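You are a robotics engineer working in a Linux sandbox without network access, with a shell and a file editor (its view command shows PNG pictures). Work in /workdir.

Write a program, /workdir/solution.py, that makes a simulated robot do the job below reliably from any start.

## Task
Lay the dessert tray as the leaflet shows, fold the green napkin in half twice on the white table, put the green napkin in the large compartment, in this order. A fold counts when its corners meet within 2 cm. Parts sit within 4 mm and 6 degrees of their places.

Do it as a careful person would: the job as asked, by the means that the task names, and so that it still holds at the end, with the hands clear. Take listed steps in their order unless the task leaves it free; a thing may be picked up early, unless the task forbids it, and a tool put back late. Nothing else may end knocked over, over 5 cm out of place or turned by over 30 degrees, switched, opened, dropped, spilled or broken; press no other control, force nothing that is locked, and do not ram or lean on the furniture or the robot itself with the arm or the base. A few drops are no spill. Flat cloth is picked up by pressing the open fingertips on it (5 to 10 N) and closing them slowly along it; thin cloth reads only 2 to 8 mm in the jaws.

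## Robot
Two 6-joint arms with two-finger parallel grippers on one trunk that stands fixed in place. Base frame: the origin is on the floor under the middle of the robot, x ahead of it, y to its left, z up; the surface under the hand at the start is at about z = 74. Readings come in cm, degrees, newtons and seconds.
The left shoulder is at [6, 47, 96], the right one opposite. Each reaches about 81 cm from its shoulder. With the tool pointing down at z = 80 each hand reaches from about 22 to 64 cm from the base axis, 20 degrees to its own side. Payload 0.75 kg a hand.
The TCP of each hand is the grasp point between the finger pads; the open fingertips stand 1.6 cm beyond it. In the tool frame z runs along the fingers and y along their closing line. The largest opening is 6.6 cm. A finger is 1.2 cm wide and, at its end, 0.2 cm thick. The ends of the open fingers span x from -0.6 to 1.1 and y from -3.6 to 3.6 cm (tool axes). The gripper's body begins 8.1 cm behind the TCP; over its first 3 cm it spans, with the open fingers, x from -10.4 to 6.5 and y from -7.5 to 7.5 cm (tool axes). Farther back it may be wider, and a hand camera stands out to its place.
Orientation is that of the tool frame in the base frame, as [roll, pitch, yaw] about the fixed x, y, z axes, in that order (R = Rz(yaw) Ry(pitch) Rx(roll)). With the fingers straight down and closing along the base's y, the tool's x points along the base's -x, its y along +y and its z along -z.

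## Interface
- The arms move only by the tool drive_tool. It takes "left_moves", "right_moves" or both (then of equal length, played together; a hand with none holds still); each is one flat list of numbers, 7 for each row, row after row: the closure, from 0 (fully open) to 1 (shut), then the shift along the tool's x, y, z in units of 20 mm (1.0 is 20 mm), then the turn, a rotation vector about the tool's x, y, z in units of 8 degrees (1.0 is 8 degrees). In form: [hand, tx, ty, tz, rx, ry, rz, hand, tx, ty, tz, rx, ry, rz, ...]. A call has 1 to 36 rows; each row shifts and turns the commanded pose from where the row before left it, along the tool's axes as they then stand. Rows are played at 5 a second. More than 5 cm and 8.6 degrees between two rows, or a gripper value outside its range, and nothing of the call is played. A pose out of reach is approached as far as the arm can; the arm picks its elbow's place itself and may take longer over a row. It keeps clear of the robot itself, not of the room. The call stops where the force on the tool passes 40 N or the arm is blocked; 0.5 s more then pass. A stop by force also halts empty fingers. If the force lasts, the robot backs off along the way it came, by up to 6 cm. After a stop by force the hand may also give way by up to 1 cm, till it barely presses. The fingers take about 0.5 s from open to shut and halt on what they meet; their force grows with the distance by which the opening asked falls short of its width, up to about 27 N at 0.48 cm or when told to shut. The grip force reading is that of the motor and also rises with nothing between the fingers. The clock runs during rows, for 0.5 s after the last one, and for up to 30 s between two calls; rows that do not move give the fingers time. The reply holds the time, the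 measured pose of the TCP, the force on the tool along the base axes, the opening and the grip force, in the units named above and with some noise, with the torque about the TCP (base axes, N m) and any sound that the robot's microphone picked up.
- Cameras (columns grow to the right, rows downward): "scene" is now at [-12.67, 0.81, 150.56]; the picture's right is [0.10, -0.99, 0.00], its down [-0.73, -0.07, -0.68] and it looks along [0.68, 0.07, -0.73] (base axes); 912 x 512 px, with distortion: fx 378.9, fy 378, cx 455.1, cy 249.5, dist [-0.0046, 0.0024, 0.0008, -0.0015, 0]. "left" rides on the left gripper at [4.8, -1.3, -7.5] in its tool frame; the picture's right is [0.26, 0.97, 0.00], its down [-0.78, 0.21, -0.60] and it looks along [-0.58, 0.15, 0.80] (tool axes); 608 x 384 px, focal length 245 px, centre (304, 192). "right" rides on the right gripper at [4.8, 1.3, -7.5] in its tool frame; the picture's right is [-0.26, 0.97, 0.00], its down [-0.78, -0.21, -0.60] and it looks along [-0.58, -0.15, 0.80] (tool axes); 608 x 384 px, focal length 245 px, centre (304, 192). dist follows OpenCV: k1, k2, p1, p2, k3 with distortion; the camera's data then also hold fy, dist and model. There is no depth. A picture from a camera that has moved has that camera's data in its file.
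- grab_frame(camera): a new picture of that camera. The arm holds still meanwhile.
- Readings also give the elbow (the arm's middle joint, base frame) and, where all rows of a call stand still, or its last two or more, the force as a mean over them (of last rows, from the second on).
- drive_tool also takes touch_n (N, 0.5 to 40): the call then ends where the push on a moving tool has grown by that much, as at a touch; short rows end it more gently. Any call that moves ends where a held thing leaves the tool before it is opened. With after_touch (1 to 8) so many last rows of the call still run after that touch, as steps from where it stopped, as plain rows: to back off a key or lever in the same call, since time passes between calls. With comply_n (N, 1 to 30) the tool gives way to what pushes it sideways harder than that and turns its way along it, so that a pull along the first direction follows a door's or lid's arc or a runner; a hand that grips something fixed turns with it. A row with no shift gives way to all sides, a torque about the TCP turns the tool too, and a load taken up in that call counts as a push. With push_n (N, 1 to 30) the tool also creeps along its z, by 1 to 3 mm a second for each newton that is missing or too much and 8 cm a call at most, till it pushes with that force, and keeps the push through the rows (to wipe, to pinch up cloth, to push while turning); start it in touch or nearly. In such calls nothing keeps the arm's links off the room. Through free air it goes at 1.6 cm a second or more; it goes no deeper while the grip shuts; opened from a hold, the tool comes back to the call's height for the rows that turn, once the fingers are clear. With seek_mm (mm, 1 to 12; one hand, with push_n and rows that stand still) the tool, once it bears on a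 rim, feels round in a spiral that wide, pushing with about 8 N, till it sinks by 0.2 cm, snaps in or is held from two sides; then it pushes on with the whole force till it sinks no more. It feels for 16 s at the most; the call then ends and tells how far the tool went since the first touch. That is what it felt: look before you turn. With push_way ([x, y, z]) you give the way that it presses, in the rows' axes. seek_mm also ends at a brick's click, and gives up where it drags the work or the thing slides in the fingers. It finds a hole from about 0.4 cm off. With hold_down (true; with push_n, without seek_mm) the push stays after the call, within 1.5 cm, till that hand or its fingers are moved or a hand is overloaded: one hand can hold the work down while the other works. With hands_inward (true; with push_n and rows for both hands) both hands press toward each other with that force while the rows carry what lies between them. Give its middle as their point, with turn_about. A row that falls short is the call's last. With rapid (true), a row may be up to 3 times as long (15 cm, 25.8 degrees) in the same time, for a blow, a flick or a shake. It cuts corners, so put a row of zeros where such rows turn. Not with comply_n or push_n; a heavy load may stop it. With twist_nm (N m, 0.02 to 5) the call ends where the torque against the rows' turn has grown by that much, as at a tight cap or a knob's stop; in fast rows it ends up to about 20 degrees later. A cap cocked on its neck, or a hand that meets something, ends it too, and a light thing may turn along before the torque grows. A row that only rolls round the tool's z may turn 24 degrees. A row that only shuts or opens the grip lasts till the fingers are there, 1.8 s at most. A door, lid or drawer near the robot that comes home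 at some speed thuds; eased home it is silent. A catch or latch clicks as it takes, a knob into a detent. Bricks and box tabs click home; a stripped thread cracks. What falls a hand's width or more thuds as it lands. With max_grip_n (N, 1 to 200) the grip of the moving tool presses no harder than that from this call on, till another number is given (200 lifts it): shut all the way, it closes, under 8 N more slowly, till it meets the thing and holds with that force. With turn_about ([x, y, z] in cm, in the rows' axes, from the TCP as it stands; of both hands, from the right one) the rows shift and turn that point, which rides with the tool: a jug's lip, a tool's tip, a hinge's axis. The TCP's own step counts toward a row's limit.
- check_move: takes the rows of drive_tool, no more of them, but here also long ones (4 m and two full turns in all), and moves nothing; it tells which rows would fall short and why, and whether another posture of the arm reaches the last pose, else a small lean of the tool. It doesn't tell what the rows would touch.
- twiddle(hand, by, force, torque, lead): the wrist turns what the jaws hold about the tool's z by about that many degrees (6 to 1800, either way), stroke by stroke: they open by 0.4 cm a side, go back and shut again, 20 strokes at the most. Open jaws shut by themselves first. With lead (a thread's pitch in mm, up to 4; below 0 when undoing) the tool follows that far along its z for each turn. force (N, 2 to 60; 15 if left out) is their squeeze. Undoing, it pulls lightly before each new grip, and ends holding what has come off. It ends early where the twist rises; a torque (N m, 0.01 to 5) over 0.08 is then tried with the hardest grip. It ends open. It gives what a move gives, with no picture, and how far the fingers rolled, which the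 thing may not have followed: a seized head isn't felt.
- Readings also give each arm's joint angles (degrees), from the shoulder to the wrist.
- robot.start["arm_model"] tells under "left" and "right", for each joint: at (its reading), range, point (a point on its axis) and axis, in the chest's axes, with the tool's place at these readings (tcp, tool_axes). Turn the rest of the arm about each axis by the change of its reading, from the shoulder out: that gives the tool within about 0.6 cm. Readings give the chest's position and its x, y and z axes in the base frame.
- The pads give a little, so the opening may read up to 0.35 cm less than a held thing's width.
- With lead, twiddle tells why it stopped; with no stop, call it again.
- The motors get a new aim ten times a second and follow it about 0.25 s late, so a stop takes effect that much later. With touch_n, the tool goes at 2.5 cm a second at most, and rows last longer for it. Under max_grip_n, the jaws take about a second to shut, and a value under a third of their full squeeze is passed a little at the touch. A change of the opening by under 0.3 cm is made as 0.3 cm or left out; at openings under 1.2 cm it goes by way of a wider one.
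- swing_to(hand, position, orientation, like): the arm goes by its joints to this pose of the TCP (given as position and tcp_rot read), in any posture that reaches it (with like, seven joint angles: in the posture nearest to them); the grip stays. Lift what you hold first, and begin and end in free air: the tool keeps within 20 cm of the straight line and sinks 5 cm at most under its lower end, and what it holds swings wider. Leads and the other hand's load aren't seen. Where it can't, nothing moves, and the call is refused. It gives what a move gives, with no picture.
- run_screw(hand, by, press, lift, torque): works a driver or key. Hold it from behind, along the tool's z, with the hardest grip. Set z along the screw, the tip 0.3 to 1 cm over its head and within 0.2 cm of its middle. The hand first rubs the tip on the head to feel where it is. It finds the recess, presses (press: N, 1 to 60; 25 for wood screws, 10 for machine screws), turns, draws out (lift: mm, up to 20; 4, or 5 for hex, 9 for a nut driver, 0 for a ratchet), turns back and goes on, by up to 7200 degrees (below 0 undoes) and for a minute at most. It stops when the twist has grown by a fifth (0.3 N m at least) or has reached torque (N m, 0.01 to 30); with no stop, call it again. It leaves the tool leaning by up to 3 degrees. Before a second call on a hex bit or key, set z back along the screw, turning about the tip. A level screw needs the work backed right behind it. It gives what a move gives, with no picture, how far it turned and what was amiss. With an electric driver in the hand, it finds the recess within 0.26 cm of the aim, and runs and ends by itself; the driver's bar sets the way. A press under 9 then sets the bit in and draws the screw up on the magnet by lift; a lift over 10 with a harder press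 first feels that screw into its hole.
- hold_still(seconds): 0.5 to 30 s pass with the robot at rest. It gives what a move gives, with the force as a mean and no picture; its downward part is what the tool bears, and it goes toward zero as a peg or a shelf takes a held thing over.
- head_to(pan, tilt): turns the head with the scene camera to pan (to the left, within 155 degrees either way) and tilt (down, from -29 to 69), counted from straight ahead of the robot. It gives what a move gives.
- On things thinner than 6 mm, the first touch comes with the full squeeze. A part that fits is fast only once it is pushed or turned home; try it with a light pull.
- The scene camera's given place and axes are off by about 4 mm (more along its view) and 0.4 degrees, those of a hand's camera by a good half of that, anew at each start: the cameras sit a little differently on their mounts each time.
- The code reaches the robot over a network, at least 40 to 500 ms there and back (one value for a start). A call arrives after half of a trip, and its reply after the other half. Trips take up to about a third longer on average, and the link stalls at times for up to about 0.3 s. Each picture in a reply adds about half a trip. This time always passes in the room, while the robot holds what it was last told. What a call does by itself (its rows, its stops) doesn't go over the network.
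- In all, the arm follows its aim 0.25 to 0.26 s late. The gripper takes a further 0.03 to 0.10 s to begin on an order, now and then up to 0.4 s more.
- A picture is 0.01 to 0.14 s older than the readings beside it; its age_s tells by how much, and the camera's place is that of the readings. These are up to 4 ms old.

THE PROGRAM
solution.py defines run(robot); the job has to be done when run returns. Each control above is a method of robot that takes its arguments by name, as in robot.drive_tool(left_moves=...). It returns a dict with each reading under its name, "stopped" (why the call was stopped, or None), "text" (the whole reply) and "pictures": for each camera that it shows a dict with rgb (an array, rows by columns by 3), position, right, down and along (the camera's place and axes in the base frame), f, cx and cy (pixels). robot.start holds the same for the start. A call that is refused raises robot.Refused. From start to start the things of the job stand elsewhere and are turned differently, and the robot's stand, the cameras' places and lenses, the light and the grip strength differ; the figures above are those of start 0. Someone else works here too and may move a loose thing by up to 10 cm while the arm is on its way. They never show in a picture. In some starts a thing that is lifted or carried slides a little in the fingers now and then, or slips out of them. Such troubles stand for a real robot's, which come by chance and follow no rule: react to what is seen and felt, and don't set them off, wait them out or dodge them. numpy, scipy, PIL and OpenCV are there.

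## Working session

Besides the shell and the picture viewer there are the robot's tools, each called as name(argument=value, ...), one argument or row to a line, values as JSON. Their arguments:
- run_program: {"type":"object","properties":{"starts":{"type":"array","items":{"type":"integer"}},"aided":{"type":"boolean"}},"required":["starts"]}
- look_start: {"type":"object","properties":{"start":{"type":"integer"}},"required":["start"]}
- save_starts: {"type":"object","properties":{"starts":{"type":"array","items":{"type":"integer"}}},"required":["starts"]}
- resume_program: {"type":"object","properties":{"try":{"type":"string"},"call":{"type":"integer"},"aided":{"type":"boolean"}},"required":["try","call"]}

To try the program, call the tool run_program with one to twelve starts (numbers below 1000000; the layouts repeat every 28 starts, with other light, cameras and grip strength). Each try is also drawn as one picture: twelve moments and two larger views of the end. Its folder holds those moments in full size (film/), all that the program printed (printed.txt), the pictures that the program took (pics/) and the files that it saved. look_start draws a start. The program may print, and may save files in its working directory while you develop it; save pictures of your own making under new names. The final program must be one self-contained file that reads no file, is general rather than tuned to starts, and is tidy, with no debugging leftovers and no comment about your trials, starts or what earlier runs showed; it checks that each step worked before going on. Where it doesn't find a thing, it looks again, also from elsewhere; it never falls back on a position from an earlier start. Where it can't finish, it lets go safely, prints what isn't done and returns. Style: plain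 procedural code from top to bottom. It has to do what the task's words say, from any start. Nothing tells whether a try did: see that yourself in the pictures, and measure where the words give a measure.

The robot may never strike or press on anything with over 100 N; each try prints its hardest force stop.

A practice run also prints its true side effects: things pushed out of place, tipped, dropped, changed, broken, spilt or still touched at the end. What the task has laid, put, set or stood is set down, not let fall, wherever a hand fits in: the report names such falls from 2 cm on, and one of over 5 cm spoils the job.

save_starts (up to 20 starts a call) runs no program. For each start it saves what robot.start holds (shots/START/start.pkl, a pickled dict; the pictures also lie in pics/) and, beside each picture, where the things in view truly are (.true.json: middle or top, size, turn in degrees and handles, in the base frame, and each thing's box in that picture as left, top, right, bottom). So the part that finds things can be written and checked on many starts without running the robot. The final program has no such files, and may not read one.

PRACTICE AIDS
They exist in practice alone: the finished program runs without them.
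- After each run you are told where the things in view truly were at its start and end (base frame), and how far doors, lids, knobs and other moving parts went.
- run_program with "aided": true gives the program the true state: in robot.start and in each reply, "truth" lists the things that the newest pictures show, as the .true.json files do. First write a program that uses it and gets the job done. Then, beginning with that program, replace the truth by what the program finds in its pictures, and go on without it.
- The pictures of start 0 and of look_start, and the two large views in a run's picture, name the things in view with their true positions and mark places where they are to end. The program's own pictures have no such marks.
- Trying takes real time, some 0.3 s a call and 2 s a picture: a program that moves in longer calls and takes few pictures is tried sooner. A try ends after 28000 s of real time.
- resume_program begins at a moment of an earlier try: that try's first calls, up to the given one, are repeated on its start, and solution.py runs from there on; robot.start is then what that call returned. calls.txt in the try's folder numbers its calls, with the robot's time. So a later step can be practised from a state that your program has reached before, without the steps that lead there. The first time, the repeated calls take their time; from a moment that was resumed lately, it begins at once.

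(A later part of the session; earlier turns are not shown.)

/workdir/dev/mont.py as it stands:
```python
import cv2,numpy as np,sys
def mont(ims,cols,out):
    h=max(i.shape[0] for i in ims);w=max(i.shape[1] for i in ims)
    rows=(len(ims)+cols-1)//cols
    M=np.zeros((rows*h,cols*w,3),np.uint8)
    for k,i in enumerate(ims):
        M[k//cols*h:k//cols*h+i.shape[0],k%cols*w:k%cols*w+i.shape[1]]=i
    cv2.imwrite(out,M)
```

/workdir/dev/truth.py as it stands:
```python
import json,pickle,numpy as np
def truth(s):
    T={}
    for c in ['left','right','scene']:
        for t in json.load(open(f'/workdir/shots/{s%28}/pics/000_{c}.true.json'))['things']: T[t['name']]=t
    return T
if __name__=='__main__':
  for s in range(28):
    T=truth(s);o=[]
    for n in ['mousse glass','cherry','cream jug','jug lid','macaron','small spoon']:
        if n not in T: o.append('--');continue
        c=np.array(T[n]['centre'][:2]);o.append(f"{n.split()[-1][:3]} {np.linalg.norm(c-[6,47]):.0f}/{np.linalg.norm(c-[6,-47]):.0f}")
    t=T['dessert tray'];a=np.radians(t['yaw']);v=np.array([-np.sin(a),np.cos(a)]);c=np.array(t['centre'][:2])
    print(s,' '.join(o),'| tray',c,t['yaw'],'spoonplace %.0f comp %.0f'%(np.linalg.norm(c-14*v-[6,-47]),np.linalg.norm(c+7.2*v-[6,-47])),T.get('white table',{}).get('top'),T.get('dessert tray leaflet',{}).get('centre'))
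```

```bash
cd /workdir/dev; cat p1_arm.py
```

```text
"""Lay the dessert tray, fold the napkin in half twice and put it in the large compartment.

Lengths are in cm and angles in degrees; places are in the base frame unless said otherwise.
"""
import itertools

import cv2
import numpy as np
from scipy import ndimage
from scipy.optimize import least_squares
from scipy.spatial.transform import Rotation

TABLE = 74.0                                    # height of the table top
TIP = 1.6                                       # fingertips beyond the TCP
TIPS = np.array([0.38, 0.0, TIP])               # the middle of the fingertips (tool frame)
OPENING = 6.6
SIDE = {"left": 1, "right": -1}
UP = np.array([0.0, 0.0, 1.0])
FLANGE = np.array([[0.0, 0, 1], [0, 1, 0], [-1, 0, 0]])     # tool axes in the last link
# Usual size of an arm's errors: joint offsets, camera shift and turn, base shift and tilt, link lengths.
ARM_ERRORS = np.array([0.8, 0.3, 0.3, 3, 1.5, 3] + [0.2] * 3 + [0.25] * 3 + [0.4, 0.4, 0.2, 0.35, 0.35, 0.15, 0.15])
JOINT_RANGES = np.array([[-170, -100, 13, -135, 7, -171], [170, 69.5, 175, 135, 124, 171]])
NO_ERROR = np.zeros(19)

S = {}                                          # all that is known about the robot and the room


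class Unfinished(Exception):
    """A step of the job that could not be done."""


# ---------------------------------------------------------------- geometry

def rot_x(a):
    c, s = np.cos(np.radians(a)), np.sin(np.radians(a))
    return np.array([[1, 0, 0], [0, c, -s], [0, s, c]])


def rot_y(a):
    c, s = np.cos(np.radians(a)), np.sin(np.radians(a))
    return np.array([[c, 0, s], [0, 1, 0], [-s, 0, c]])


def rot_z(a):
    c, s = np.cos(np.radians(a)), np.sin(np.radians(a))
    return np.array([[c, -s, 0], [s, c, 0], [0, 0, 1]])


def rot_vec(v):
    return cv2.Rodrigues(np.radians(np.asarray(v, float)))[0]


def turn_of(R):
    return Rotation.from_matrix(R).as_rotvec(degrees=True)


def norm(v):
    return np.linalg.norm(v, axis=-1)


def unit(v):
    return v / np.maximum(norm(v), 1e-9)[..., None]


def cross(a, b):
    return a[..., 0] * b[..., 1] - a[..., 1] * b[..., 0]


def wrap(a, period=360):
    return (a + period / 2) % period - period / 2


def heading(v):
    return np.degrees(np.arctan2(v[1], v[0]))


def at(place, z):
    return np.array([place[0], place[1], z], float)


# ---------------------------------------------------------------- the arms

def shoulder(hand):
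    return np.array([6.0, 47.0 * SIDE[hand], 96.0])


def bearing(hand, place):
    return heading(at(place, 0) - shoulder(hand))


def tool_axes(yaw, lean=0.0, toward=None):
    """Fingers down and camera facing yaw; then the fingers swing by lean, by default toward yaw."""
    toward = yaw if toward is None else toward
    return rot_z(toward) @ rot_y(-lean) @ rot_z(yaw - toward) @ np.diag([-1.0, 1, -1])


def forward(hand, q, error=NO_ERROR):
    """The tool's pose at these joint angles, on an arm that is built with these errors."""
    q = q + error[:6]
    upper = rot_x(error[15]) @ rot_y(error[16]) @ rot_z(q[0]) @ rot_y(q[1])
    fore = upper @ rot_y(q[2] - 90)
    R = fore @ rot_x(q[3]) @ rot_y(q[4]) @ rot_x(q[5]) @ FLANGE
    wrist = shoulder(hand) + error[12:15] + upper @ [6, 0, 30 + error[17]] + (30 + error[18]) * fore[:, 0]
    return wrist + 20 * R[:, 2], R


def inverse(hand, p, R):
    """Joint angles for a pose; beyond the reach, those of the stretched arm."""
    wrist = p - 20 * R[:, 2] - shoulder(hand)
    upper, crank = np.hypot(30, 6), np.degrees(np.arctan2(6, 30))
    d = np.clip(norm(wrist), 5, upper + 29.999)
    rise = np.degrees(np.arcsin(wrist[2] / norm(wrist)))
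    a = np.degrees(np.arccos((upper ** 2 + d * d - 900) / (2 * upper * d)))
    b = np.degrees(np.arccos((900 + d * d - upper ** 2) / (60 * d)))
    M = (rot_z(heading(wrist)) @ rot_y(b - rise)).T @ R @ FLANGE.T
    last = np.degrees([np.arctan2(M[1, 0], -M[2, 0]), np.arccos(np.clip(M[0, 0], -1, 1)),
                       np.arctan2(M[0, 1], M[0, 2])])
    return np.array([heading(wrist), 90 - rise - a - crank, a + b + crank, *last])


def ease(hand, p, R):
    """Degrees left to the nearest joint limit or stretched posture; below 0 the pose is unusable."""
    q = inverse(hand, p, R)
    return min(67.5 - q[1], q[1] + 70, q[2] - 44, 165 - q[2], 120 - abs(q[3]),
               q[4] - 10, 120 - q[4], 168 - abs(q[5]))


def read_joints(hand):
    R = Rotation.from_euler("xyz", S["reply"][hand + "_tcp_rot"], degrees=True).as_matrix()
    return inverse(hand, np.array(S["reply"][hand + "_position"], float), R)


def tcp(hand):
    """The true pose of the tool: the readings, corrected by the errors that the calibration found."""
    return forward(hand, read_joints(hand), S["error"][hand])


def joints_for(hand, p, R):
    """What the joints read when the tool truly has this pose."""
    plain = inverse(hand, p, R)
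    q = plain - S["error"][hand][:6]
    return q + plain - inverse(hand, *forward(hand, q, S["error"][hand]))


def width(hand):
    return S["reply"][hand + "_gripper_width"]


def drive(rows, **options):
    """Play rows for one or both hands; returns why the robot stopped, or None."""
    for first in range(0, len(next(iter(rows.values()))), 36):
        moves = {hand + "_moves": [float(v) for row in rows[hand][first:first + 36] for v in row]
                 for hand in rows}
        S["reply"] = S["robot"].drive_tool(**moves, **options)
        if S["reply"]["stopped"] or "out of reach" in S["reply"]["text"]:
            for hand in rows:
                S["lead"][hand] = np.zeros(6)
            return S["reply"]["stopped"] or "out of reach"
    return None


def command_for(q, lead):
    """The command under which the soft joints rest at q, each having last moved in the sense of lead."""
    fore = np.sin(np.radians(q[1] + q[2]))
    load = 0.37 * np.sin(np.radians(q[1] + 11)) + 0.36 * fore
    friction = np.array([0.13, 0.52 + 0.9 * load, 0.35, 0.12, 0.15, 0.18])
    return q + lead * friction - np.array([0, 1.9 * load, 0.4 * fore, 0, 0, 0])


def follow(paths, rest=0, spread=1, **options):
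    """Take each hand through its list of poses, with at least spread rows from one to the next."""
    commands = {}
    for hand, poses in paths.items():
        q, lead = read_joints(hand), S["lead"][hand]
        commands[hand] = [command_for(q, lead)]
        for p, R in poses:
            goal = joints_for(hand, p, R)
            wrist = q[3:] if abs(goal[3]) > 135 else q[3:] + wrap(goal[3:] - q[3:])
            goal = np.clip(np.r_[goal[:3], wrist], *JOINT_RANGES)
            moving = abs(goal - q) > [0.05, 0.07, 0.08, 0.15, 0.15, 0.3]
            lead, q = np.where(moving, np.sign(goal - q), lead), np.where(moving, goal, q)
            commands[hand].append(command_for(q, lead))
        S["lead"][hand] = lead
    rows = {hand: [] for hand in paths}
    for k in range(len(next(iter(paths.values())))):
        for pieces in itertools.count(spread):
            new = {}
            for hand in paths:
                poses = [forward(hand, q) for q in np.linspace(*commands[hand][k:k + 2], pieces + 1)]
                new[hand] = [np.r_[S["closure"][hand], R0.T @ (p1 - p0) / 2, turn_of(R0.T @ R1) / 8]
                             for (p0, R0), (p1, R1) in zip(poses, poses[1:])]
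            if all(norm(row[1:4]) < 2.45 and norm(row[4:]) < 1.06 for hand in new for row in new[hand]):
                break
        for hand in paths:
            rows[hand] += new[hand]
    for hand in paths:
        rows[hand] += [[S["closure"][hand], 0, 0, 0, 0, 0, 0]] * rest
    return drive(rows, **options)


def move(goals, step=3.0, rest=0, **options):
    """Take each hand along straight lines through its waypoints, in step with the other hand."""
    paths = {hand: [tcp(hand)] for hand in goals}
    for k in range(len(next(iter(goals.values())))):
        legs = {hand: (goals[hand][k][0] - paths[hand][-1][0],
                       turn_of(paths[hand][-1][1].T @ goals[hand][k][1])) for hand in goals}
        n = int(np.ceil(max(max(norm(shift) / step, norm(turn) / 7.5, 0.5) for shift, turn in legs.values())))
        for hand, (shift, turn) in legs.items():
            p, R = paths[hand][-1]
            paths[hand] += [(p + shift * i / n, R @ rot_vec(turn * i / n)) for i in range(1, n + 1)]
    return follow({hand: path[1:] for hand, path in paths.items()}, rest, **options)


def settle(hand, goal, axis=None, point=(0, 0, 0), within=0.06, press=0.65):
    """Creep a point of the tool forward along the axis onto the goal, or till it bears on something.

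    Sideways it is steered by the wrist alone, whose joints stick the least. Returns how far it stays short.
    """
    asked, first = 0.0, None
    for _ in range(16):
        p, R = tcp(hand)
        ahead = R[:, 2] if axis is None else axis
        x, y, short = np.linalg.solve(np.column_stack([R[:, 0], R[:, 1], ahead]), goal - p - R @ point)
        first = short if first is None else first
        strain, aside = asked - (first - short), np.hypot(x, y)
        if strain > (press if short > 0.22 else 0.3) or short < 0.08 and aside < within:
            break
        step = np.clip(short, 0, 0.3) * (aside < max(2 * within, 0.3 * short))
        x, y = np.array([x, y]) * min(0.85, 0.4 / max(aside, 0.1))
        asked += step
        if drive({hand: [np.r_[S["closure"][hand], (step * ahead @ R + [x, y, 0]) / 2, np.degrees([-y, x, 0]) / 160]]}):
            return short
    if strain > 0.25:
        drive({hand: [np.r_[S["closure"][hand], (0.15 - strain) * ahead @ R / 2, 0, 0, 0]]})
    return short


def way(hand, p, R, count=4):
    """Waypoints to a pose, along which the wrist rolls the way round that its joint allows."""
    p0, R0 = tcp(hand)
    roll0, roll1 = inverse(hand, p0, R0)[5], inverse(hand, p, R)[5]
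    swing = turn_of((R0 @ rot_z(-roll0)).T @ R @ rot_z(-roll1))
    return [(p0 + t * (p - p0), R0 @ rot_z(-roll0) @ rot_vec(t * swing) @ rot_z(roll0 + t * (roll1 - roll0)))
            for t in np.arange(1, count + 1) / count]


def set_jaws(hands, opening, steps=1, **options):
    rows = {}
    for hand in hands:
        closures = np.linspace(S["closure"][hand], np.clip(1 - opening / OPENING, 0, 1), steps + 1)[1:]
        rows[hand] = [[c, 0, 0, 0, 0, 0, 0] for c in closures]
        S["closure"][hand] = closures[-1]
    return drive(rows, **options)


def park(*hands):
    """Lift the hands and take them to their own sides, out of the scene camera's view of the work."""
    for attempt in range(5):
        goals = {}
        for hand in hands:
            p, R = tcp(hand)
            home, aside = np.array([27.0, 67.0 * SIDE[hand], 100.0]), p + attempt * np.array([0, 4 * SIDE[hand], 0])
            if norm(p - home) > 3:
                goals[hand] = [(at(q, max(q[2], 95.0)), Q) for q, Q in [(aside, R)] + way(hand, home, tool_axes(0))]
        if not goals or not move(goals, step=4.0):
            return
    raise Unfinished("an arm is blocked")
```

```bash
cd /workdir/dev; cat p3_parts.py
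```

```text
# ---------------------------------------------------------------- the parts

def turned(*profile):
    """Points on a round body with the given (radius, height) profile."""
    return np.array([rot_z(a) @ [r, 0, z] for r, z in profile for a in range(0, 360, 10)])


def lip(radius, angles, spout=0.4):
    """Points on the jug's lip, which is drawn out to a spout toward its x."""
    return np.array([rot_z(a) @ [radius + spout * np.exp(-(wrap(a) / 19.5) ** 2), 0, 5] for a in angles])


HANDLE = np.array([[u, s * v, z] for u in (-6.0, 0.6) for s in (-1, 1)
                   for v, z in ((0.4, 0.0), (0.57, 0.17), (0.57, 0.73), (0.4, 0.9))])

NAPKIN, TRAY, GLASS, CHERRY, JUG, LID, MACARON, SPOON = (
    "green napkin", "dessert tray", "mousse glass", "cherry", "cream jug", "jug lid", "macaron", "small spoon")

# In the leaflet's order. pieces: convex bodies that together make up the coloured outline (for the glass, the
# mousse's top and the rim through which it is seen); place: where the foot goes, on the tray or on another
# part; hold: the point that the fingers take, where the part is so wide; bite: how far the tips pass it.
PARTS = {
    GLASS: dict(hue=(8, 33), radius=2.8, height=6.4, pieces=[turned((2.53, 5.35)), turned((2.62, 6.4))],
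                on=TRAY, place=(-7.0, RING_ROW, TRAY_FLOOR), hold=(0, 0, 4.8), wide=5.6, bite=1.3, squeeze=22),
    CHERRY: dict(hue=(33, 58), radius=1.15, height=2.0,
                 pieces=[turned((0.66, 0.02), (0.99, 0.42), (1.13, 1), (0.99, 1.58), (0.58, 1.97))],
                 on=GLASS, place=(0, 0, 5.5), hold=(0, 0, 1.0), wide=2.3, bite=0.55, squeeze=8),
    JUG: dict(hue=(171, 205), radius=2.1, height=5.0,
              pieces=[turned((1.9, 0), (2.1, 1.5), (2.1, 2.6), (1.75, 4.2)),
                      np.vstack([turned((1.75, 4.2)), lip(1.9, range(0, 360, 6))])],
              on=TRAY, place=(0.5, RING_ROW, TRAY_FLOOR), hold=(0, 0, 2.4), wide=4.2, bite=1.0, squeeze=20),
    LID: dict(hue=(171, 205), radius=1.9, height=2.7,
              pieces=[turned((1.9, 0.7), (1.9, 0.9), (0.6, 1.3)), turned((1.3, 0), (1.4, 0.7)),
                      turned((0.55, 1.3), (0.75, 2.3), (0.45, 2.7))],
              on=JUG, place=(0, 0, 4.2), hold=(0, 0, 2.25), wide=1.5, bite=0.6, squeeze=14),
    MACARON: dict(hue=(58, 95), radius=1.7, height=2.0,
                  pieces=[turned((1.3, 0), (1.7, 0.4), (1.7, 1.55), (1.2, 1.95))],
                  on=TRAY, place=(7.4, RING_ROW, TRAY_FLOOR), hold=(0, 0, 1.25), wide=3.4, bite=0.6, squeeze=8),
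    SPOON: dict(hue=(145, 172), radius=1.2, height=1.1, pieces=[HANDLE],
                on=TRAY, place=(0.0, -15.0, TRAY_FLOOR), hold=(-2.2, 0, 0.55), wide=1.2, bite=0.4, squeeze=20),
}


def colour_mask(pic, name, leeway=0, vivid=0.25, sheen=0):
    """The pixels that have the part's hue, which a sheen may shift."""
    low, high = np.add(PARTS[name]["hue"], sheen)
    return ((pic["hue"] > low - leeway) & (pic["hue"] < high + leeway) & (pic["vivid"] > vivid)
            & (pic["green"] < 0.02) & (pic["fingers"] == 0))


def standing(place, yaw=0.0):
    """The pose of an upright part whose foot is at that place."""
    return np.array(place, float), rot_z(yaw)


def hulls(pic, name, pose):
    """Each piece's outline in the picture: its pixels and the points of the part that they show."""
    found = []
    for piece in PARTS[name]["pieces"]:
        pixels = project(pic, pose[0] + piece @ pose[1].T).astype(np.float32)
        order = cv2.convexHull(pixels, returnPoints=False).ravel()
        found.append((pixels[order], piece[order]))
    return found


def silhouette(pic, name, pose):
    masks = [cv2.fillConvexPoly(np.zeros(pic["light"].shape, np.uint8), np.int32(np.round(pixels * 8)), 1, shift=3)
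             for pixels, _ in hulls(pic, name, pose)]
    return np.min(masks, 0) if name == GLASS else np.max(masks, 0)


def match_part(pic, name, pose, reach):
    """Points on the part's outline, the pixels and normals at which they are seen, and how many are in view."""
    outlines, points, normals = hulls(pic, name, pose), [], []
    inward = -1 if name == GLASS else 1
    for pixels, piece in outlines[1:] if name == JUG else outlines:
        pixels, piece = np.vstack([pixels, pixels[0]]), np.vstack([piece, piece[0]])
        run = np.diff(pixels, axis=0)
        length = np.r_[0, np.cumsum(norm(run) + 1e-6)]
        for t in np.linspace(0, length[-1], 48, endpoint=False):
            k = np.searchsorted(length, t, "right") - 1
            share = (t - length[k]) / (length[k + 1] - length[k])
            pixel = (pixels[k] + share * run[k]).tolist()
            if all(inward * cv2.pointPolygonTest(other, pixel, True) < 0.1 for other, _ in outlines):
                weight = 1 if name != SPOON or piece[k, 0] != piece[k + 1, 0] else 4 * int(piece[k:k + 2, 2].max() > 0.4)
                points += [piece[k] + share * (piece[k + 1] - piece[k])] * weight
                normals += [[run[k, 1], -run[k, 0]]] * weight
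    if name == JUG:                             # its glazed belly mirrors the ground, but its mouth stands out
        angles = heading(pose[1].T @ (pic["eye"][0] - pose[0])) + np.arange(-70, 71, 7)
        mouth, along = lip(1.58, angles), unit(lip(1.58, angles + 1) - lip(1.58, angles - 1)) @ pose[1].T
        points += list(mouth)
        normals += list(across(pic, pose[0] + mouth @ pose[1].T, along, np.cross(UP, along))[1])
    points, normals = np.reshape(points, (-1, 3)), unit(np.reshape(np.float64(normals), (-1, 2)))
    pixels, n = project(pic, pose[0] + points @ pose[1].T), normals[:, None]
    in_view = sample(pic["fingers"], pixels + 3 * normals, 1) == 0
    mask = colour_mask(pic, name, 10, 0.15).astype(np.float32)
    tint = pic["rosy"] if name in (CHERRY, MACARON) else -pic["warm"]
    if name == GLASS:
        hue = np.median(wrap(sample(pic["hue"], (pixels + pixels.mean(0)) / 2)))
        tint = mask = colour_mask(pic, name, sheen=np.clip(hue - 22, 0, 24)).astype(np.float32)
    elif name != JUG:                           # highlights and the macaron's filling are no part of the outline
        size = int(min(0.4 * pic["lens"][0, 0] / norm(pose[0] - pic["eye"][0]), 12))
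        tint = cv2.morphologyEx(tint, cv2.MORPH_CLOSE, np.ones((2 * size + 1,) * 2))

    def response(q):
        step = norm(np.stack([sample(c, q + n) - sample(c, q - n) for c in np.moveaxis(pic["rgb"], 2, 0)], -1))
        fading = np.clip((sample(tint, q - 2.5 * n) - sample(tint, q + 2.5 * n)) / 0.15 - 0.5, 0, 1)
        fading *= sample(mask, q - 2.5 * n) * (1 - 0.8 * (name == SPOON) * sample(mask, q + 3.5 * n))
        return step * fading * (sample(pic["fingers"], q + 3 * n, 1) == 0)

    pixels, ok = snap(pixels, normals, reach, response, 0.012)
    return (points[ok], pixels[ok], normals[ok]), max(in_view.sum(), 12)


def fit_part(pics, name, pose, spread, reaches=(1.0, 0.5, 0.3, 0.15), axes=np.eye(3)):
    """Fit a part's outline; it may shift and turn by spread along and about the axes. Also tells how well."""
    middle = np.array(PARTS[name]["hold"], float)
    centre = pose[0] + pose[1] @ middle
    scale = pics[0]["lens"][0, 0] / norm(centre - pics[0]["eye"][0])
    x, spread = np.zeros(6), np.maximum(spread, 1e-3)

    def pose_of(x):
        R = rot_vec(axes @ x[3:]) @ pose[1]
        return centre + axes @ x[:3] - R @ middle, R

    for reach in np.maximum(np.array(reaches) * scale, 2.5):
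        matches = [match_part(pic, name, pose_of(x), reach) for pic in pics]

        def residuals(x):
            p, R = pose_of(x)
            off = [misfit(pic, pic["eye"], p + points @ R.T, pixels, normals)
                   for pic, ((points, pixels, normals), _) in zip(pics, matches)]
            return np.r_[tamed(np.concatenate(off), reach / 4) / 2, x / spread]

        fit = least_squares(residuals, x, x_scale=spread, max_nfev=15)
        x = fit.x
    return pose_of(x), np.sum(abs(fit.fun[:-6]) < reach / 6) / sum(expected for _, expected in matches)


def on_table(name):
    """How far a part that stands on a level may be from where it is thought to be."""
    return [1.0, 1.0, 0.1, 0, 0, 10.0 if name == SPOON else 0]


def bowl_contrast(pic, pose):
    """How much the strip beyond the spoon's handle differs from the ground to both sides of it."""
    def strip(v):
        points = [(u, v * (1 if u < 2.6 else 2), 0.6) for u in np.linspace(1.0, 5.6, 30)]
        return sample(pic["light"], project(pic, pose[0] + points @ pose[1].T), np.nan)

    left, right = strip(0.9), strip(-0.9)
    middle = np.array([strip(v) for v in np.linspace(-0.55, 0.55, 9)])
    differs = np.maximum(np.minimum(left, right) - middle, middle - np.maximum(left, right)).max(0)
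    return np.mean(np.clip(np.nan_to_num(differs), 0, 0.15))


def find_spout(pic, pose):
    """The jug's pose, turned to where its blue lip leaves the circle; None if that is not clearly seen."""
    angles = np.arange(-20, 21, 4)

    def band(spout):
        points = np.array([lip(radius, angles, spout) for radius in (1.45, 1.74, 2.03)])
        pixels = project(pic, pose[0] + np.array([points @ (pose[1] @ rot_z(a)).T for a in range(360)]))
        blue = np.where(sample(pic["fingers"], pixels, 1) > 0, np.nan, np.clip(-sample(pic["warm"], pixels), 0, 0.7))
        return 2 * blue[:, 1] - blue[:, 0] - blue[:, 2]

    gain = np.nan_to_num(band(0.4) - band(0)).mean(1)
    steep = unit(pic["eye"][0] - pose[0] - 5 * UP)[2] > 0.62
    return (pose[0], pose[1] @ rot_z(gain.argmax())) if steep and gain.max() > 0.12 else None


def search_part(pic, name, mask):
    """The pose at which the part's silhouette fits the mask best, and the fit from 0 to 1."""
    labels, _ = ndimage.label(mask)
    middle = np.vstack(PARTS[name]["pieces"]).mean(0)
    best = 0.0, None
    for k, box in enumerate(ndimage.find_objects(labels), 1):
        rows, columns = np.nonzero(labels[box] == k)
        pixel = np.array([columns.mean() + box[1].start, rows.mean() + box[0].start])
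        centre = on_level(pic, pixel, TABLE + middle[2])
        if len(rows) < 20 or norm(centre[:2] - [50, 0]) > 75:
            continue
        for yaw in range(0, 180, 10) if name == SPOON else [0]:
            shape = silhouette(pic, name, standing(centre - rot_z(yaw) @ middle, yaw))
            x, y, w, h = cv2.boundingRect(shape)
            rim = max(2, int(0.2 * np.sqrt(shape.sum())))
            inner = np.pad(shape[y:y + h, x:x + w], rim)
            band = ndimage.binary_dilation(inner, iterations=rim) - inner.astype(float)
            kernel = inner / max(inner.sum(), 1) - 0.8 * band / max(band.sum(), 1)
            anchor = np.clip(np.round(pixel).astype(int) - [x, y] + rim, 0, np.array(kernel.shape[::-1]) - 1)
            scores = cv2.filter2D((labels[box] == k).astype(float), -1, kernel, anchor=anchor.tolist(),
                                  borderType=cv2.BORDER_CONSTANT)
            if scores.max() > best[0]:
                row, column = np.unravel_index(scores.argmax(), scores.shape)
                found = on_level(pic, [column + box[1].start, row + box[0].start], TABLE + middle[2])
                best = scores.max(), standing(found - rot_z(yaw) @ middle, yaw)
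    if best[1] is None:
        return None, 0.0
    pose, _ = fit_part([pic], name, best[1], np.multiply(on_table(name), [1, 1, 0, 1, 1, 1]), (0.6, 0.3))
    if name == SPOON:
        other = pose[0] + 2 * pose[1] @ at(middle, 0), pose[1] @ rot_z(180)
        pose = max(pose, other, key=lambda pose: bowl_contrast(pic, pose))
    return pose, best[0]


# ---------------------------------------------------------------- the table as a whole

# The leaflet's drawings, the three dark ones first, from the middle of its lower edge.
DRAWINGS = np.array([(0, 13.4, 22.8), (0, -0.3, 5.7), (0, -13.2, 5.3), (0, -2.5, 22.4), (0, -16, 22.1),
                     (0, 12.7, 13.8), (0, -0.4, 13.7), (0, -11.7, 14.1), (0, 12.2, 5.8)])


def pixel_grid(pic):
    return np.stack(np.meshgrid(*map(np.arange, pic["light"].shape[::-1])), -1)


def find_table_edge(pic):
    """The x at which the table's top begins."""
    light = from_above(pic, pic["light"], TABLE)[:88, (MAP_XY[0, :, 1] > -10) & (MAP_XY[0, :, 1] < 45)]
    rise = np.median(light[2:] - light[:-2], axis=1)
    steep = np.flatnonzero(rise > min(0.05, rise.max() / 2))
    return MAP_XY[steep[-1], 0, 0]


def find_leaflet(pic):
    """The middle and heading of the leaflet's lower edge, from the pattern of its brown drawings."""
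    ink = np.clip(pic["warm"], 0, 0.8) - np.log(pic["light"] + 0.06) * (pic["warm"] > 0.2)
    size = pic["lens"][0, 0] / 110
    spots = cv2.GaussianBlur(ink, (0, 0), 1.5 * size) - cv2.GaussianBlur(ink, (0, 0), 5 * size)
    feet = np.stack(np.mgrid[48:88:0.5, -30:50:0.5, TABLE:TABLE + 1], -1).reshape(-1, 1, 3)
    best = 0.2, None
    for facing in range(-24, 25):
        seen = sample(spots, project(pic, feet + DRAWINGS @ (rot_z(facing) @ rot_y(28)).T))
        scores = seen[:, :3].min(1) / 2 + seen.mean(1)
        if scores.max() > best[0]:
            best = scores.max(), at(feet[scores.argmax(), 0], facing)
    return best[1]


def before_leaflet(points):
    """How far points lie in front of the leaflet's lower edge or to its side."""
    local = (points[..., :2] - S["leaflet"][:2]) @ rot_z(S["leaflet"][2])[:2, :2]
    return np.maximum(-local[..., 0], abs(local[..., 1]) - 21 - 0.3 * np.maximum(local[..., 0], 0))


def on_tray(place):
    return (abs(in_tray(place)[:2]) < TRAY_HALF).all()


def level(name, place):
    """The height of the part's foot when it stands at that place."""
    ground, under = TABLE + TRAY_FLOOR * on_tray(place), S["parts"].get(PARTS[name]["on"])
    return ground + (PARTS[name]["place"][2] if under and norm(under[0][:2] - place[:2]) < 1.8 else 0)


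def find_parts(pic, names):
    """Search a picture for these parts, on the table or lying loose in the tray."""
    ground = on_level(pic, pixel_grid(pic), TABLE + 2)
    free = (before_leaflet(ground) > -2) & (ground[..., 0] > S["edge"] - 3) & (abs(ground[..., 1]) < 66)
    free &= ground[..., 0] < S["edge"] + 60
    for name, pose in S["parts"].items():
        if name not in names:
            free &= cv2.dilate(silhouette(pic, name, pose), np.ones((5, 5))) == 0
    found = {}
    for name in sorted(names, key=lambda name: -PARTS[name]["height"]):
        masks = [ndimage.binary_closing(colour_mask(pic, name, 2, sheen=sheen) & free, np.ones((3, 3)),
                                        5 if name == JUG else 1) for sheen in ((0, 9, 20) if name == GLASS else (0,))]
        pose, score = max((search_part(pic, name, ndimage.binary_fill_holes(mask)) for mask in masks),
                          key=lambda result: result[1])
        if score > 0.5:
            ray = (pic["eye"][0] - pose[0]) / (pic["eye"][0][2] - TABLE)
            feet = [pose[0] + z * ray for z in (TRAY_FLOOR + PARTS[name]["place"][2], TRAY_FLOOR)]
            found[name] = next((p for p in feet if abs(level(name, p) - p[2]) < 0.1), pose[0]), pose[1]
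            free &= cv2.dilate(silhouette(pic, name, pose), np.ones((3, 3))) == 0
    return found


# ---------------------------------------------------------------- calibration

def adjust(pics, sightings):
    """Find the errors of arms and cameras, and the places of things, that explain all that was seen.

    A sighting is a picture's number, a thing's name and the thing's matches in that picture.
    """
    own = {hand: [pic for pic in pics if pic["camera"] == hand] for hand in SIDE}
    fingers = {hand: match_fingers(own[hand]) for hand in SIDE if own[hand]}
    things = {TRAY: standing(at(S["tray"], TABLE), S["tray"][2]), **S["parts"]}
    spread = np.r_[[0.5] * 3, [0.4] * 3, ARM_ERRORS, ARM_ERRORS, [3.0] * 3 * len(things)]

    def unpack(x):
        poses = {name: (p + at(move, 0), rot_z(move[2]) @ R if name in (TRAY, SPOON) else R)
                 for (name, (p, R)), move in zip(things.items(), x[44:].reshape(-1, 3))}
        return {"scene": x[:6], "left": x[6:25], "right": x[25:44]}, poses

    def residuals(x):
        (error, poses), rows = unpack(x), [x / spread]
        views = [eye(pic, error[pic["camera"]]) for pic in pics]
        for k, name, (points, pixels, normals) in sightings:
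            off = misfit(pics[k], views[k], poses[name][0] + points @ poses[name][1].T, pixels, normals)
            rows.append(tamed(off, scale) * (0.8 if name == TRAY else 0.4))
        for hand, edges in fingers.items():
            rows.append(tamed(misfit(own[hand][0], mount(hand, error[hand]), *edges), scale))
        return np.concatenate(rows)

    x = np.r_[S["error"]["scene"], S["error"]["left"], S["error"]["right"], np.zeros(3 * len(things))]
    for scale in (10.0, 3.0, 1.0):
        x = least_squares(residuals, x, x_scale=spread, max_nfev=8).x
    S["error"], S["parts"] = unpack(x)
    p, R = S["parts"].pop(TRAY)
    S["tray"] = np.r_[p[:2], heading(R[:, 0])]
    for pic in pics:
        pic["eye"] = eye(pic, S["error"][pic["camera"]])


def calibrate(pics):
    """Calibrate both arms and all cameras on pictures of the tray, the first from the scene camera."""
    matches = [fit_tray(pics[0], S["tray"], (2.5,), (0.1, 0.1))[2]] + [sight_tray(pic) for pic in pics[1:]]
    adjust(pics, [(k, TRAY, m) for k, m in enumerate(matches) if len(m[0]) > 60])
    S["edge"], S["leaflet"] = find_table_edge(pics[0]), find_leaflet(pics[0])
    S["parts"] = find_parts(pics[0], PARTS)
    sightings = []
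    for k, pic in enumerate(pics):
        sightings.append((k, TRAY, match_tray(pic, pic["eye"], S["tray"], 3)))
        for name, pose in S["parts"].items():
            if sample(pic["fingers"], project(pic, pose[0][None]), 1)[0] == 0:
                seen, fit = fit_part([pic], name, pose, on_table(name), (1.2, 0.4))
                if fit > 0.6:
                    sightings.append((k, name, match_part(pic, name, seen, 2.5)[0]))
    adjust(pics, sightings)


def begin(robot):
    S.clear()
    S.update(robot=robot, reply=robot.start, mount={}, lead={}, closure={}, twist={}, parts={},
             error={"scene": np.zeros(6)}, white={camera: np.float32([180, 180, 180]) for camera in ("scene", *SIDE)})
    for hand in SIDE:
        S["lead"][hand], S["closure"][hand], S["error"][hand] = np.zeros(6), 0.0, NO_ERROR
        (p, R), shot = tcp(hand), robot.start["pictures"][hand]
        S["mount"][hand] = R.T @ (np.array(shot["position"]) - p), R.T @ given_axes(shot)
```

```bash
cd /workdir/dev; cat devrun.py rep.py sh.py last.py; grep -n "^def \|^[A-Z_]* = " p2_see.py; ls /workdir/runs | tail -15; nproc; free -g; df -h /workdir | tail -1
```

```text
"""dev-only wrapper: logs every call"""
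import pickle,time,cv2,sys,traceback,numpy as np
np.set_printoptions(precision=2,suppress=True,linewidth=220)
class Logged:
    def __init__(s,robot):
        s.robot=robot;s.start=robot.start;s.Refused=robot.Refused;s.log=[];s.last=robot.start;s.t0=time.time();s.truth={};s.n=0;s.S={};s.tag=''
        s.truth.update({t['name']:t for t in robot.start.get('truth') or []})
    def __getattr__(s,name):
        def call(**k):
            if time.time()-s.t0>s.limit: raise TimeoutError('dev time limit')
            r=getattr(s.robot,name)(**k);s.n+=1
            s.truth.update({t['name']:t for t in r.get('truth') or []})
            who='>'.join(f.name for f in traceback.extract_stack()[-5:-1])
            if name=='grab_frame':
                q=dict(r['pictures'][k['camera']]);q['rgb']=cv2.imencode('.png',q['rgb'])[1];q['n']=s.n;q['who']=who
                q['S']=pickle.dumps({a:b for a,b in s.S.items() if a not in('robot','reply')})
                s.log.append(('pic',k['camera'],s.tag,q,{a:b for a,b in s.last.items() if a!='pictures'},list(s.truth.values())))
            else:
                if 'left_position' in r: s.last=r
                s.log.append((name,k,who,{a:b for a,b in r.items() if a!='pictures'},s.n))
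                if r.get('stopped') and 'touch_n' not in k: print('  STOP',s.n,who,r['stopped'][:150])
                if 'out of reach' in r.get('text',''): print('  SHORT',s.n,who,[l for l in r['text'].split('\n') if 'out of reach' in l][0].replace('out of reach, approached as far as the arm can','')[:150])
            return r
        return call
    def save(s):
        pickle.dump(s.log,open('log.pkl','wb'));print('real',round(time.time()-s.t0))
def load(*parts):
    g={}
    g['note']=lambda *a:print(getattr(g.get('L'),'n',''),*[round(float(x),2) if isinstance(x,(float,np.floating)) else x for x in a])
    for p in parts: exec(compile(open(f'/workdir/dev/{p}.py').read(),p+'.py','exec'),g)
    return g
def go(robot,parts,main,limit=600):
    g=load(*parts);L=Logged(robot);L.S=g['S'];L.limit=limit;g['L']=L
    out=sys.stdout;sys.stdout=open('out.txt','w',buffering=1)
    try: g[main](L)
    except Exception: traceback.print_exc(file=sys.stdout);print(traceback.format_exc()[-120:],file=out)
    finally: L.save();sys.stdout=out
def rep(f,*pairs):
    s=open(f).read()
    for a,b in zip(pairs[::2],pairs[1::2]):
        if isinstance(a,tuple):
            i=s.index(a[0]);j=s.index(a[1],i+1) if a[1] else len(s);s=s[:i]+b+s[j:]
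        else:
            assert a in s,a;s=s.replace(a,b)
    open(f,'w').write(s)
"""sh.py run a b [cols] [cam] : pictures with call numbers a..b"""
import cv2,numpy as np,sys
from util import *
run,a,b=sys.argv[1],int(sys.argv[2]),int(sys.argv[3]);n=int(sys.argv[4]) if len(sys.argv)>4 else 5;w=min(1700//n,560)
P=[p for p in pics(run) if a<=p['n']<=b and (len(sys.argv)<6 or p['cam'] in sys.argv[5])]
mont([cv2.putText(cv2.resize(bgr(p)[150:390,290:670] if p['cam']=='scene' else bgr(p),(w,w*12//19),interpolation=cv2.INTER_CUBIC),f"{p['n']} {p['tag']}",(3,14),0,.5,(0,255,255),2) for p in P],min(n,len(P)),'a.png')
"""last.py [tagprefix,..] [cols]: out.txt and tagged pictures of the newest run"""
import cv2,numpy as np,sys
from util import *
import os;run=os.environ.get('R') or sorted(glob.glob('/workdir/runs/*'))[-1].split('/')[-1]
print(run);print(''.join(l[:210].rstrip()+'\n' for l in open(f'/workdir/runs/{run}/out.txt') if 'differ' not in l))
tags=tuple(sys.argv[1].split(',')) if len(sys.argv)>1 else ('',)
P=[p for p in pics(run) if p['tag'] and p['tag']!='above' and str(p['tag']).startswith(tags)]
n=int(sys.argv[2]) if len(sys.argv)>2 else 5;w=min(1700//n,520)
if P: mont([cv2.putText(cv2.resize((bgr(p)[140:350,420:700] if len(sys.argv)>3 else bgr(p)[180:390,270:550]) if p['cam']=='scene' else bgr(p),(w,w*3//4),interpolation=cv2.INTER_CUBIC),f"{p['n']} {p['tag']}",(3,14),0,.5,(0,255,255),2) for p in P],min(n,len(P)),os.environ.get('O','a.png'))
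4:FINGER_EDGES = np.array([[[0.854, 0.174, 1.6], [1.457, 1.478, -1.4]],
8:def given_axes(shot):
13:def prepare(camera, shot):
49:def look(camera):
53:def mount(hand, error):
59:def eye(pic, error):
68:def project(pic, points, view=None):
74:def on_level(pic, pixels, z, view=None):
82:def sample(layer, pixels, outside=0.0):
86:def across(pic, points, along, outward, view=None):
95:def snap(pixels, normals, reach, response, least):
106:def finger_edges(pic, side):
110:def match_fingers(pics, reach=18):
132:TRAY_HALF = np.array([11.3, 18.5])
133:TRAY_FLOOR = 0.6
134:RINGS = [(-7.0, 3.0, 1.2, 0.4), (0.5, 2.405, 1.2, 0.4), (7.4, 2.117, 0.9, 0.2)]      # u, radius, top, width
135:RING_ROW = -8.52
136:COMPARTMENT = np.array([0.0, 7.2, TRAY_FLOOR])
140:def tray_outline():
164:def from_tray(points, tray=None):
169:def in_tray(points):
173:def match_tray(pic, view, tray, reach):
195:def misfit(pic, view, points, pixels, normals):
199:def tamed(residuals, scale):
204:def fit_tray(pic, tray, reaches, slack=(1e-3, 1e-3), view=None):
226:CELL = 0.25                                     # cm to a cell of the maps of the table
227:MAP_ORIGIN = np.array([15.0, -75.0])
228:MAP_XY = MAP_ORIGIN + CELL * np.stack(np.mgrid[:340, :620], -1)
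231:def from_above(pic, layer, z, outside=0.0):
237:def find_tray(pic):
252:def sight_tray(pic):
055_start0
056_start0
057_start0
058_start1
058_start10
058_start12
058_start18
058_start2
058_start21
058_start22
058_start24
058_start3
058_start6
058_start7
058_start9
2
               total        used        free      shared  buff/cache   available
Mem:               3           0           3           0           0           3
Swap:              0           0           0
/dev/vda        252G  8.4G   73G  11% /
```

```bash
cd /workdir/runs; for r in 04[4-9]_* 05[0-7]_* 058_start10 058_start18; do echo == $r; grep -h "## \(square\|towed\|stowed\|[a-z]*\) t" $r/out.txt | grep -v parts | cut -c1-170 | tail -7; done
```

```text
== 044_start0
== 045_start0
== 046_start0
== 047_start0
50 ## strip t 363.5 open 0.49 R [10.4  3.8  0. ] L [0.4 3.5 0.2] [0 1 3 2]
59 ## square t 386.0 open 0.31 gap 10.88 K [47.5 -4.  74.2] [[-6.4, -2.0, -0.1], [4.0, 1.2, -0.1], [1.3, -2.3, -0.1], [1.0, 3.0, 0.2]] real 282
== 048_start4
== 049_start0
== 050_start0
== 051_start0
37 ## strip t 357.6 open 0.49 R [0.9 0.1 0. ] L [0.  0.5 0.2] [0 1 3 2]
46 ## square t 380.1 open 0.27 gap 2.79 K [50.  -4.2 74.3] [[-0.6, -0.7, -0.2], [0.0, -0.8, -0.2], [-0.1, -0.3, -0.1], [0.7, 1.8, 0.4]] real 416
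61 ## towed t 427.6 open 0.23 gap 2.29 K [ 67.4 -20.3  74.9] [[0.1, 0.6, -0.2], [0.2, 0.5, -0.2], [0.2, 0.3, -0.1], [-0.5, -1.5, 0.5]] real 612
68 ## stowed t 436.9 open 0.25 gap 2.17 K [ 67.4 -20.3  74.9] [[0.1, 0.6, -0.2], [0.2, 0.5, -0.2], [0.2, 0.4, -0.1], [-0.5, -1.4, 0.4]] real 646
== 052_start0
36 ## strip t 370.5 open 0.49 R [0.6 0.2 0.1] L [0.1 0.1 0.4] [0 1 3 2]
48 ## square t 399.2 open 0.27 gap 1.21 K [50.2 -4.5 74.4] [[-0.4, -0.1, -0.3], [0.0, -0.2, -0.2], [0.2, -0.2, -0.2], [0.0, 0.6, 0.6]] real 415
== 053_start4
== 054_start0
== 055_start0
16 ## gup t 438.6 open 0.22 gap 1.58 K [52.2 -2.8 74.5] [[-0.5, -0.2, -0.4], [0.1, -0.2, -0.3], [0.4, -0.1, -0.2], [0.0, 0.6, 0.8]] real 199
== 056_start0
== 057_start0
13 ## gup t 438.6 open 0.21 gap 1.24 K [49.6 -4.6 74.3] [[-0.4, -0.1, -0.2], [-0.2, -0.3, -0.1], [0.1, -0.3, -0.1], [0.5, 0.6, 0.3]] real 84
== 058_start10
585 ## strip t 952.5 open 0.5 R [-0.4  0.3  0. ] L [ 0.4  0.1 -0.1] [1 0 2 3]
599 ## square t 984.3 open 0.26 gap 1.28 K [51.2 -4.4 74.4] [[0.1, 0.0, -0.3], [0.4, -0.2, -0.3], [-0.4, -0.2, -0.1], [-0.0, 0.5, 0.7]] real 2232
614 ## towed t 1024.5 open 0.21 gap 1.36 K [57.4  2.8 74.4] [[-0.2, 0.2, -0.3], [-0.1, 0.5, -0.3], [0.5, -0.3, -0.1], [-0.2, -0.4, 0.7]] real 2381
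618 ## towed t 1034.0 open 0.22 gap 2.24 K [ 66.6 -29.4  75. ] [[-0.2, 1.2, -0.3], [0.2, 0.5, -0.3], [0.2, -1.0, -0.1], [-0.3, -0.5, 0.7]] real 2448
625 ## stowed t 1044.8 open 0.25 gap 2.26 K [ 66.6 -29.4  75. ] [[-0.2, 1.2, -0.3], [0.2, 0.5, -0.3], [0.3, -1.0, -0.1], [-0.3, -0.5, 0.7]] real 2489
== 058_start18
```

```bash
cd /workdir/dev; cat util.py y4.py; grep -n "SWUNG\|GOAL\|SCOOP\|TOW\|GATHER\|SQUARE\|INSIDE\|## " /workdir/runs/058_start10/out.txt | cut -c1-220; python sh.py 058_start10 600 635 4
```

```text
import pickle,cv2,numpy as np,glob
from mont import mont
from truth import truth
def pics(run,cam=None,tag=None):
    out=[]
    for e in pickle.load(open(f'/workdir/runs/{run}/log.pkl','rb')):
        if e[0]=='pic' and (cam is None or e[1]==cam) and (tag is None or str(e[2]).startswith(tag)):
            q=dict(e[3]);q['rgb']=cv2.imdecode(q['rgb'],1);q['cam']=e[1];q['tag']=e[2];q['r']=e[4];q['truth']={t['name']:t for t in e[5] or []};out.append(q)
    return out
def bgr(p): return np.ascontiguousarray(p['rgb'][...,::-1])
np.set_printoptions(precision=2,suppress=True,linewidth=200)
def main(robot):
    from_log(robot,'052_start0');S['reply']=robot.start;S['berth']=S['tray'];S['steeper']=0
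    _,cloth=find_napkin();note(scoop(cloth,0));S['closure']['right']=1;tow(0);nudge(cloth,from_tray(COMPARTMENT),np.array([1.,1,0]))
161:353 ## parts t 514.3 ass -1,1 rry -2,1 jug -0,0 y1 lid 1,0 ron -0,-0 oon -1,-1 y0
244:512 ## parts t 785.1 ass -2,1 rry -2,1 jug -0,1 y-1 lid -0,1 ron -0,-1 oon -2,-1 y0
279:585 ## strip t 952.5 open 0.5 R [-0.4  0.3  0. ] L [ 0.4  0.1 -0.1] [1 0 2 3]
281:590 GOAL [51.71 -4.82] [[51.5, -4.6], [51.9, -4.8], [51.4, 28.6], [51.8, 28.7]]
282:593 SWUNG [-0.5 -0.6] miss [-0.02  0.57] seen [51.53 -4.64] [[51.4, -4.4], [51.7, -4.7], [51.5, -4.8], [51.4, -4.2]]
283:595 SWUNG [-0.52 -0.01] miss [0.23 0.14] seen [51.27 -4.21] [[51.4, -4.4], [51.7, -4.7], [50.9, -4.7], [51.3, -3.9]]
284:599 ## square t 984.3 open 0.26 gap 1.28 K [51.2 -4.4 74.4] [[0.1, 0.0, -0.3], [0.4, -0.2, -0.3], [-0.4, -0.2, -0.1], [-0.0, 0.5, 0.7]] real 2232
285:603 SQUARE [43.    3.75] [16.5 16.5] 0.0 0.97
287:603 SCOOP 0.67 [34.75  3.75 74.  ] [ 0.76  0.18 -0.62]
290:611 GATHER w 0.22 left lying 0.01
291:611 TOW [50.85  4.15] [ 57.81 -27.25] 291.82 [0.9 0.4 0.3 0.3 0.3 0.6 2.1 5.  3.6 3.4 3.1 3.2 3.1 3.1 3.1 2.6 2.5 2.3 2.2 2.2 2.2 2.2 2.4]
292:614 ## towed t 1024.5 open 0.21 gap 1.36 K [57.4  2.8 74.4] [[-0.2, 0.2, -0.3], [-0.1, 0.5, -0.3], [0.5, -0.3, -0.1], [-0.2, -0.4, 0.7]] real 2381
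293:618 ## towed t 1034.0 open 0.22 gap 2.24 K [ 66.6 -29.4  75. ] [[-0.2, 1.2, -0.3], [0.2, 0.5, -0.3], [0.2, -1.0, -0.1], [-0.3, -0.5, 0.7]] real 2448
294:625 ## stowed t 1044.8 open 0.25 gap 2.26 K [ 66.6 -29.4  75. ] [[-0.2, 1.2, -0.3], [0.2, 0.5, -0.3], [0.3, -1.0, -0.1], [-0.3, -0.5, 0.7]] real 2489
295:625 INSIDE [-5.43 -8.11] [12.69 10.03]
296:625 SQUARE [ 58.77 -37.92] [17.31 18.86] 3.81 0.84
297:625 SQUARE [ 58.77 -37.92] [17.31 18.86] 3.81 0.84
```

View /workdir/dev/a.png

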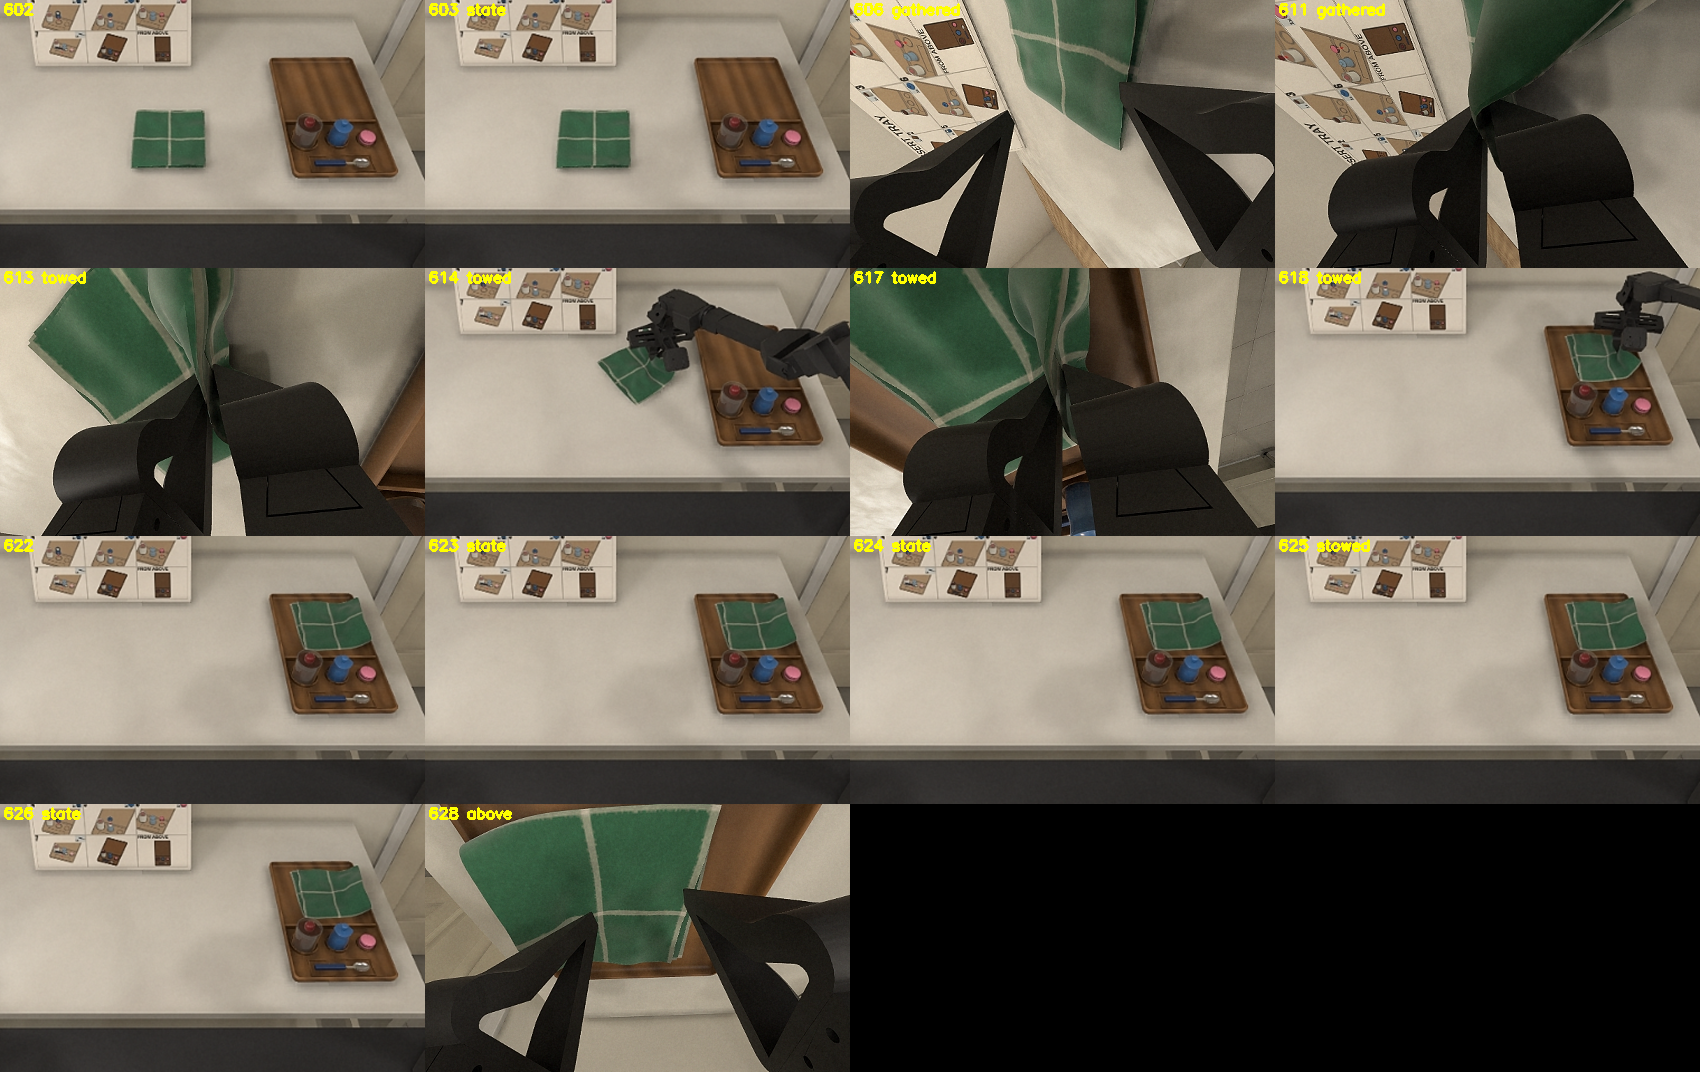

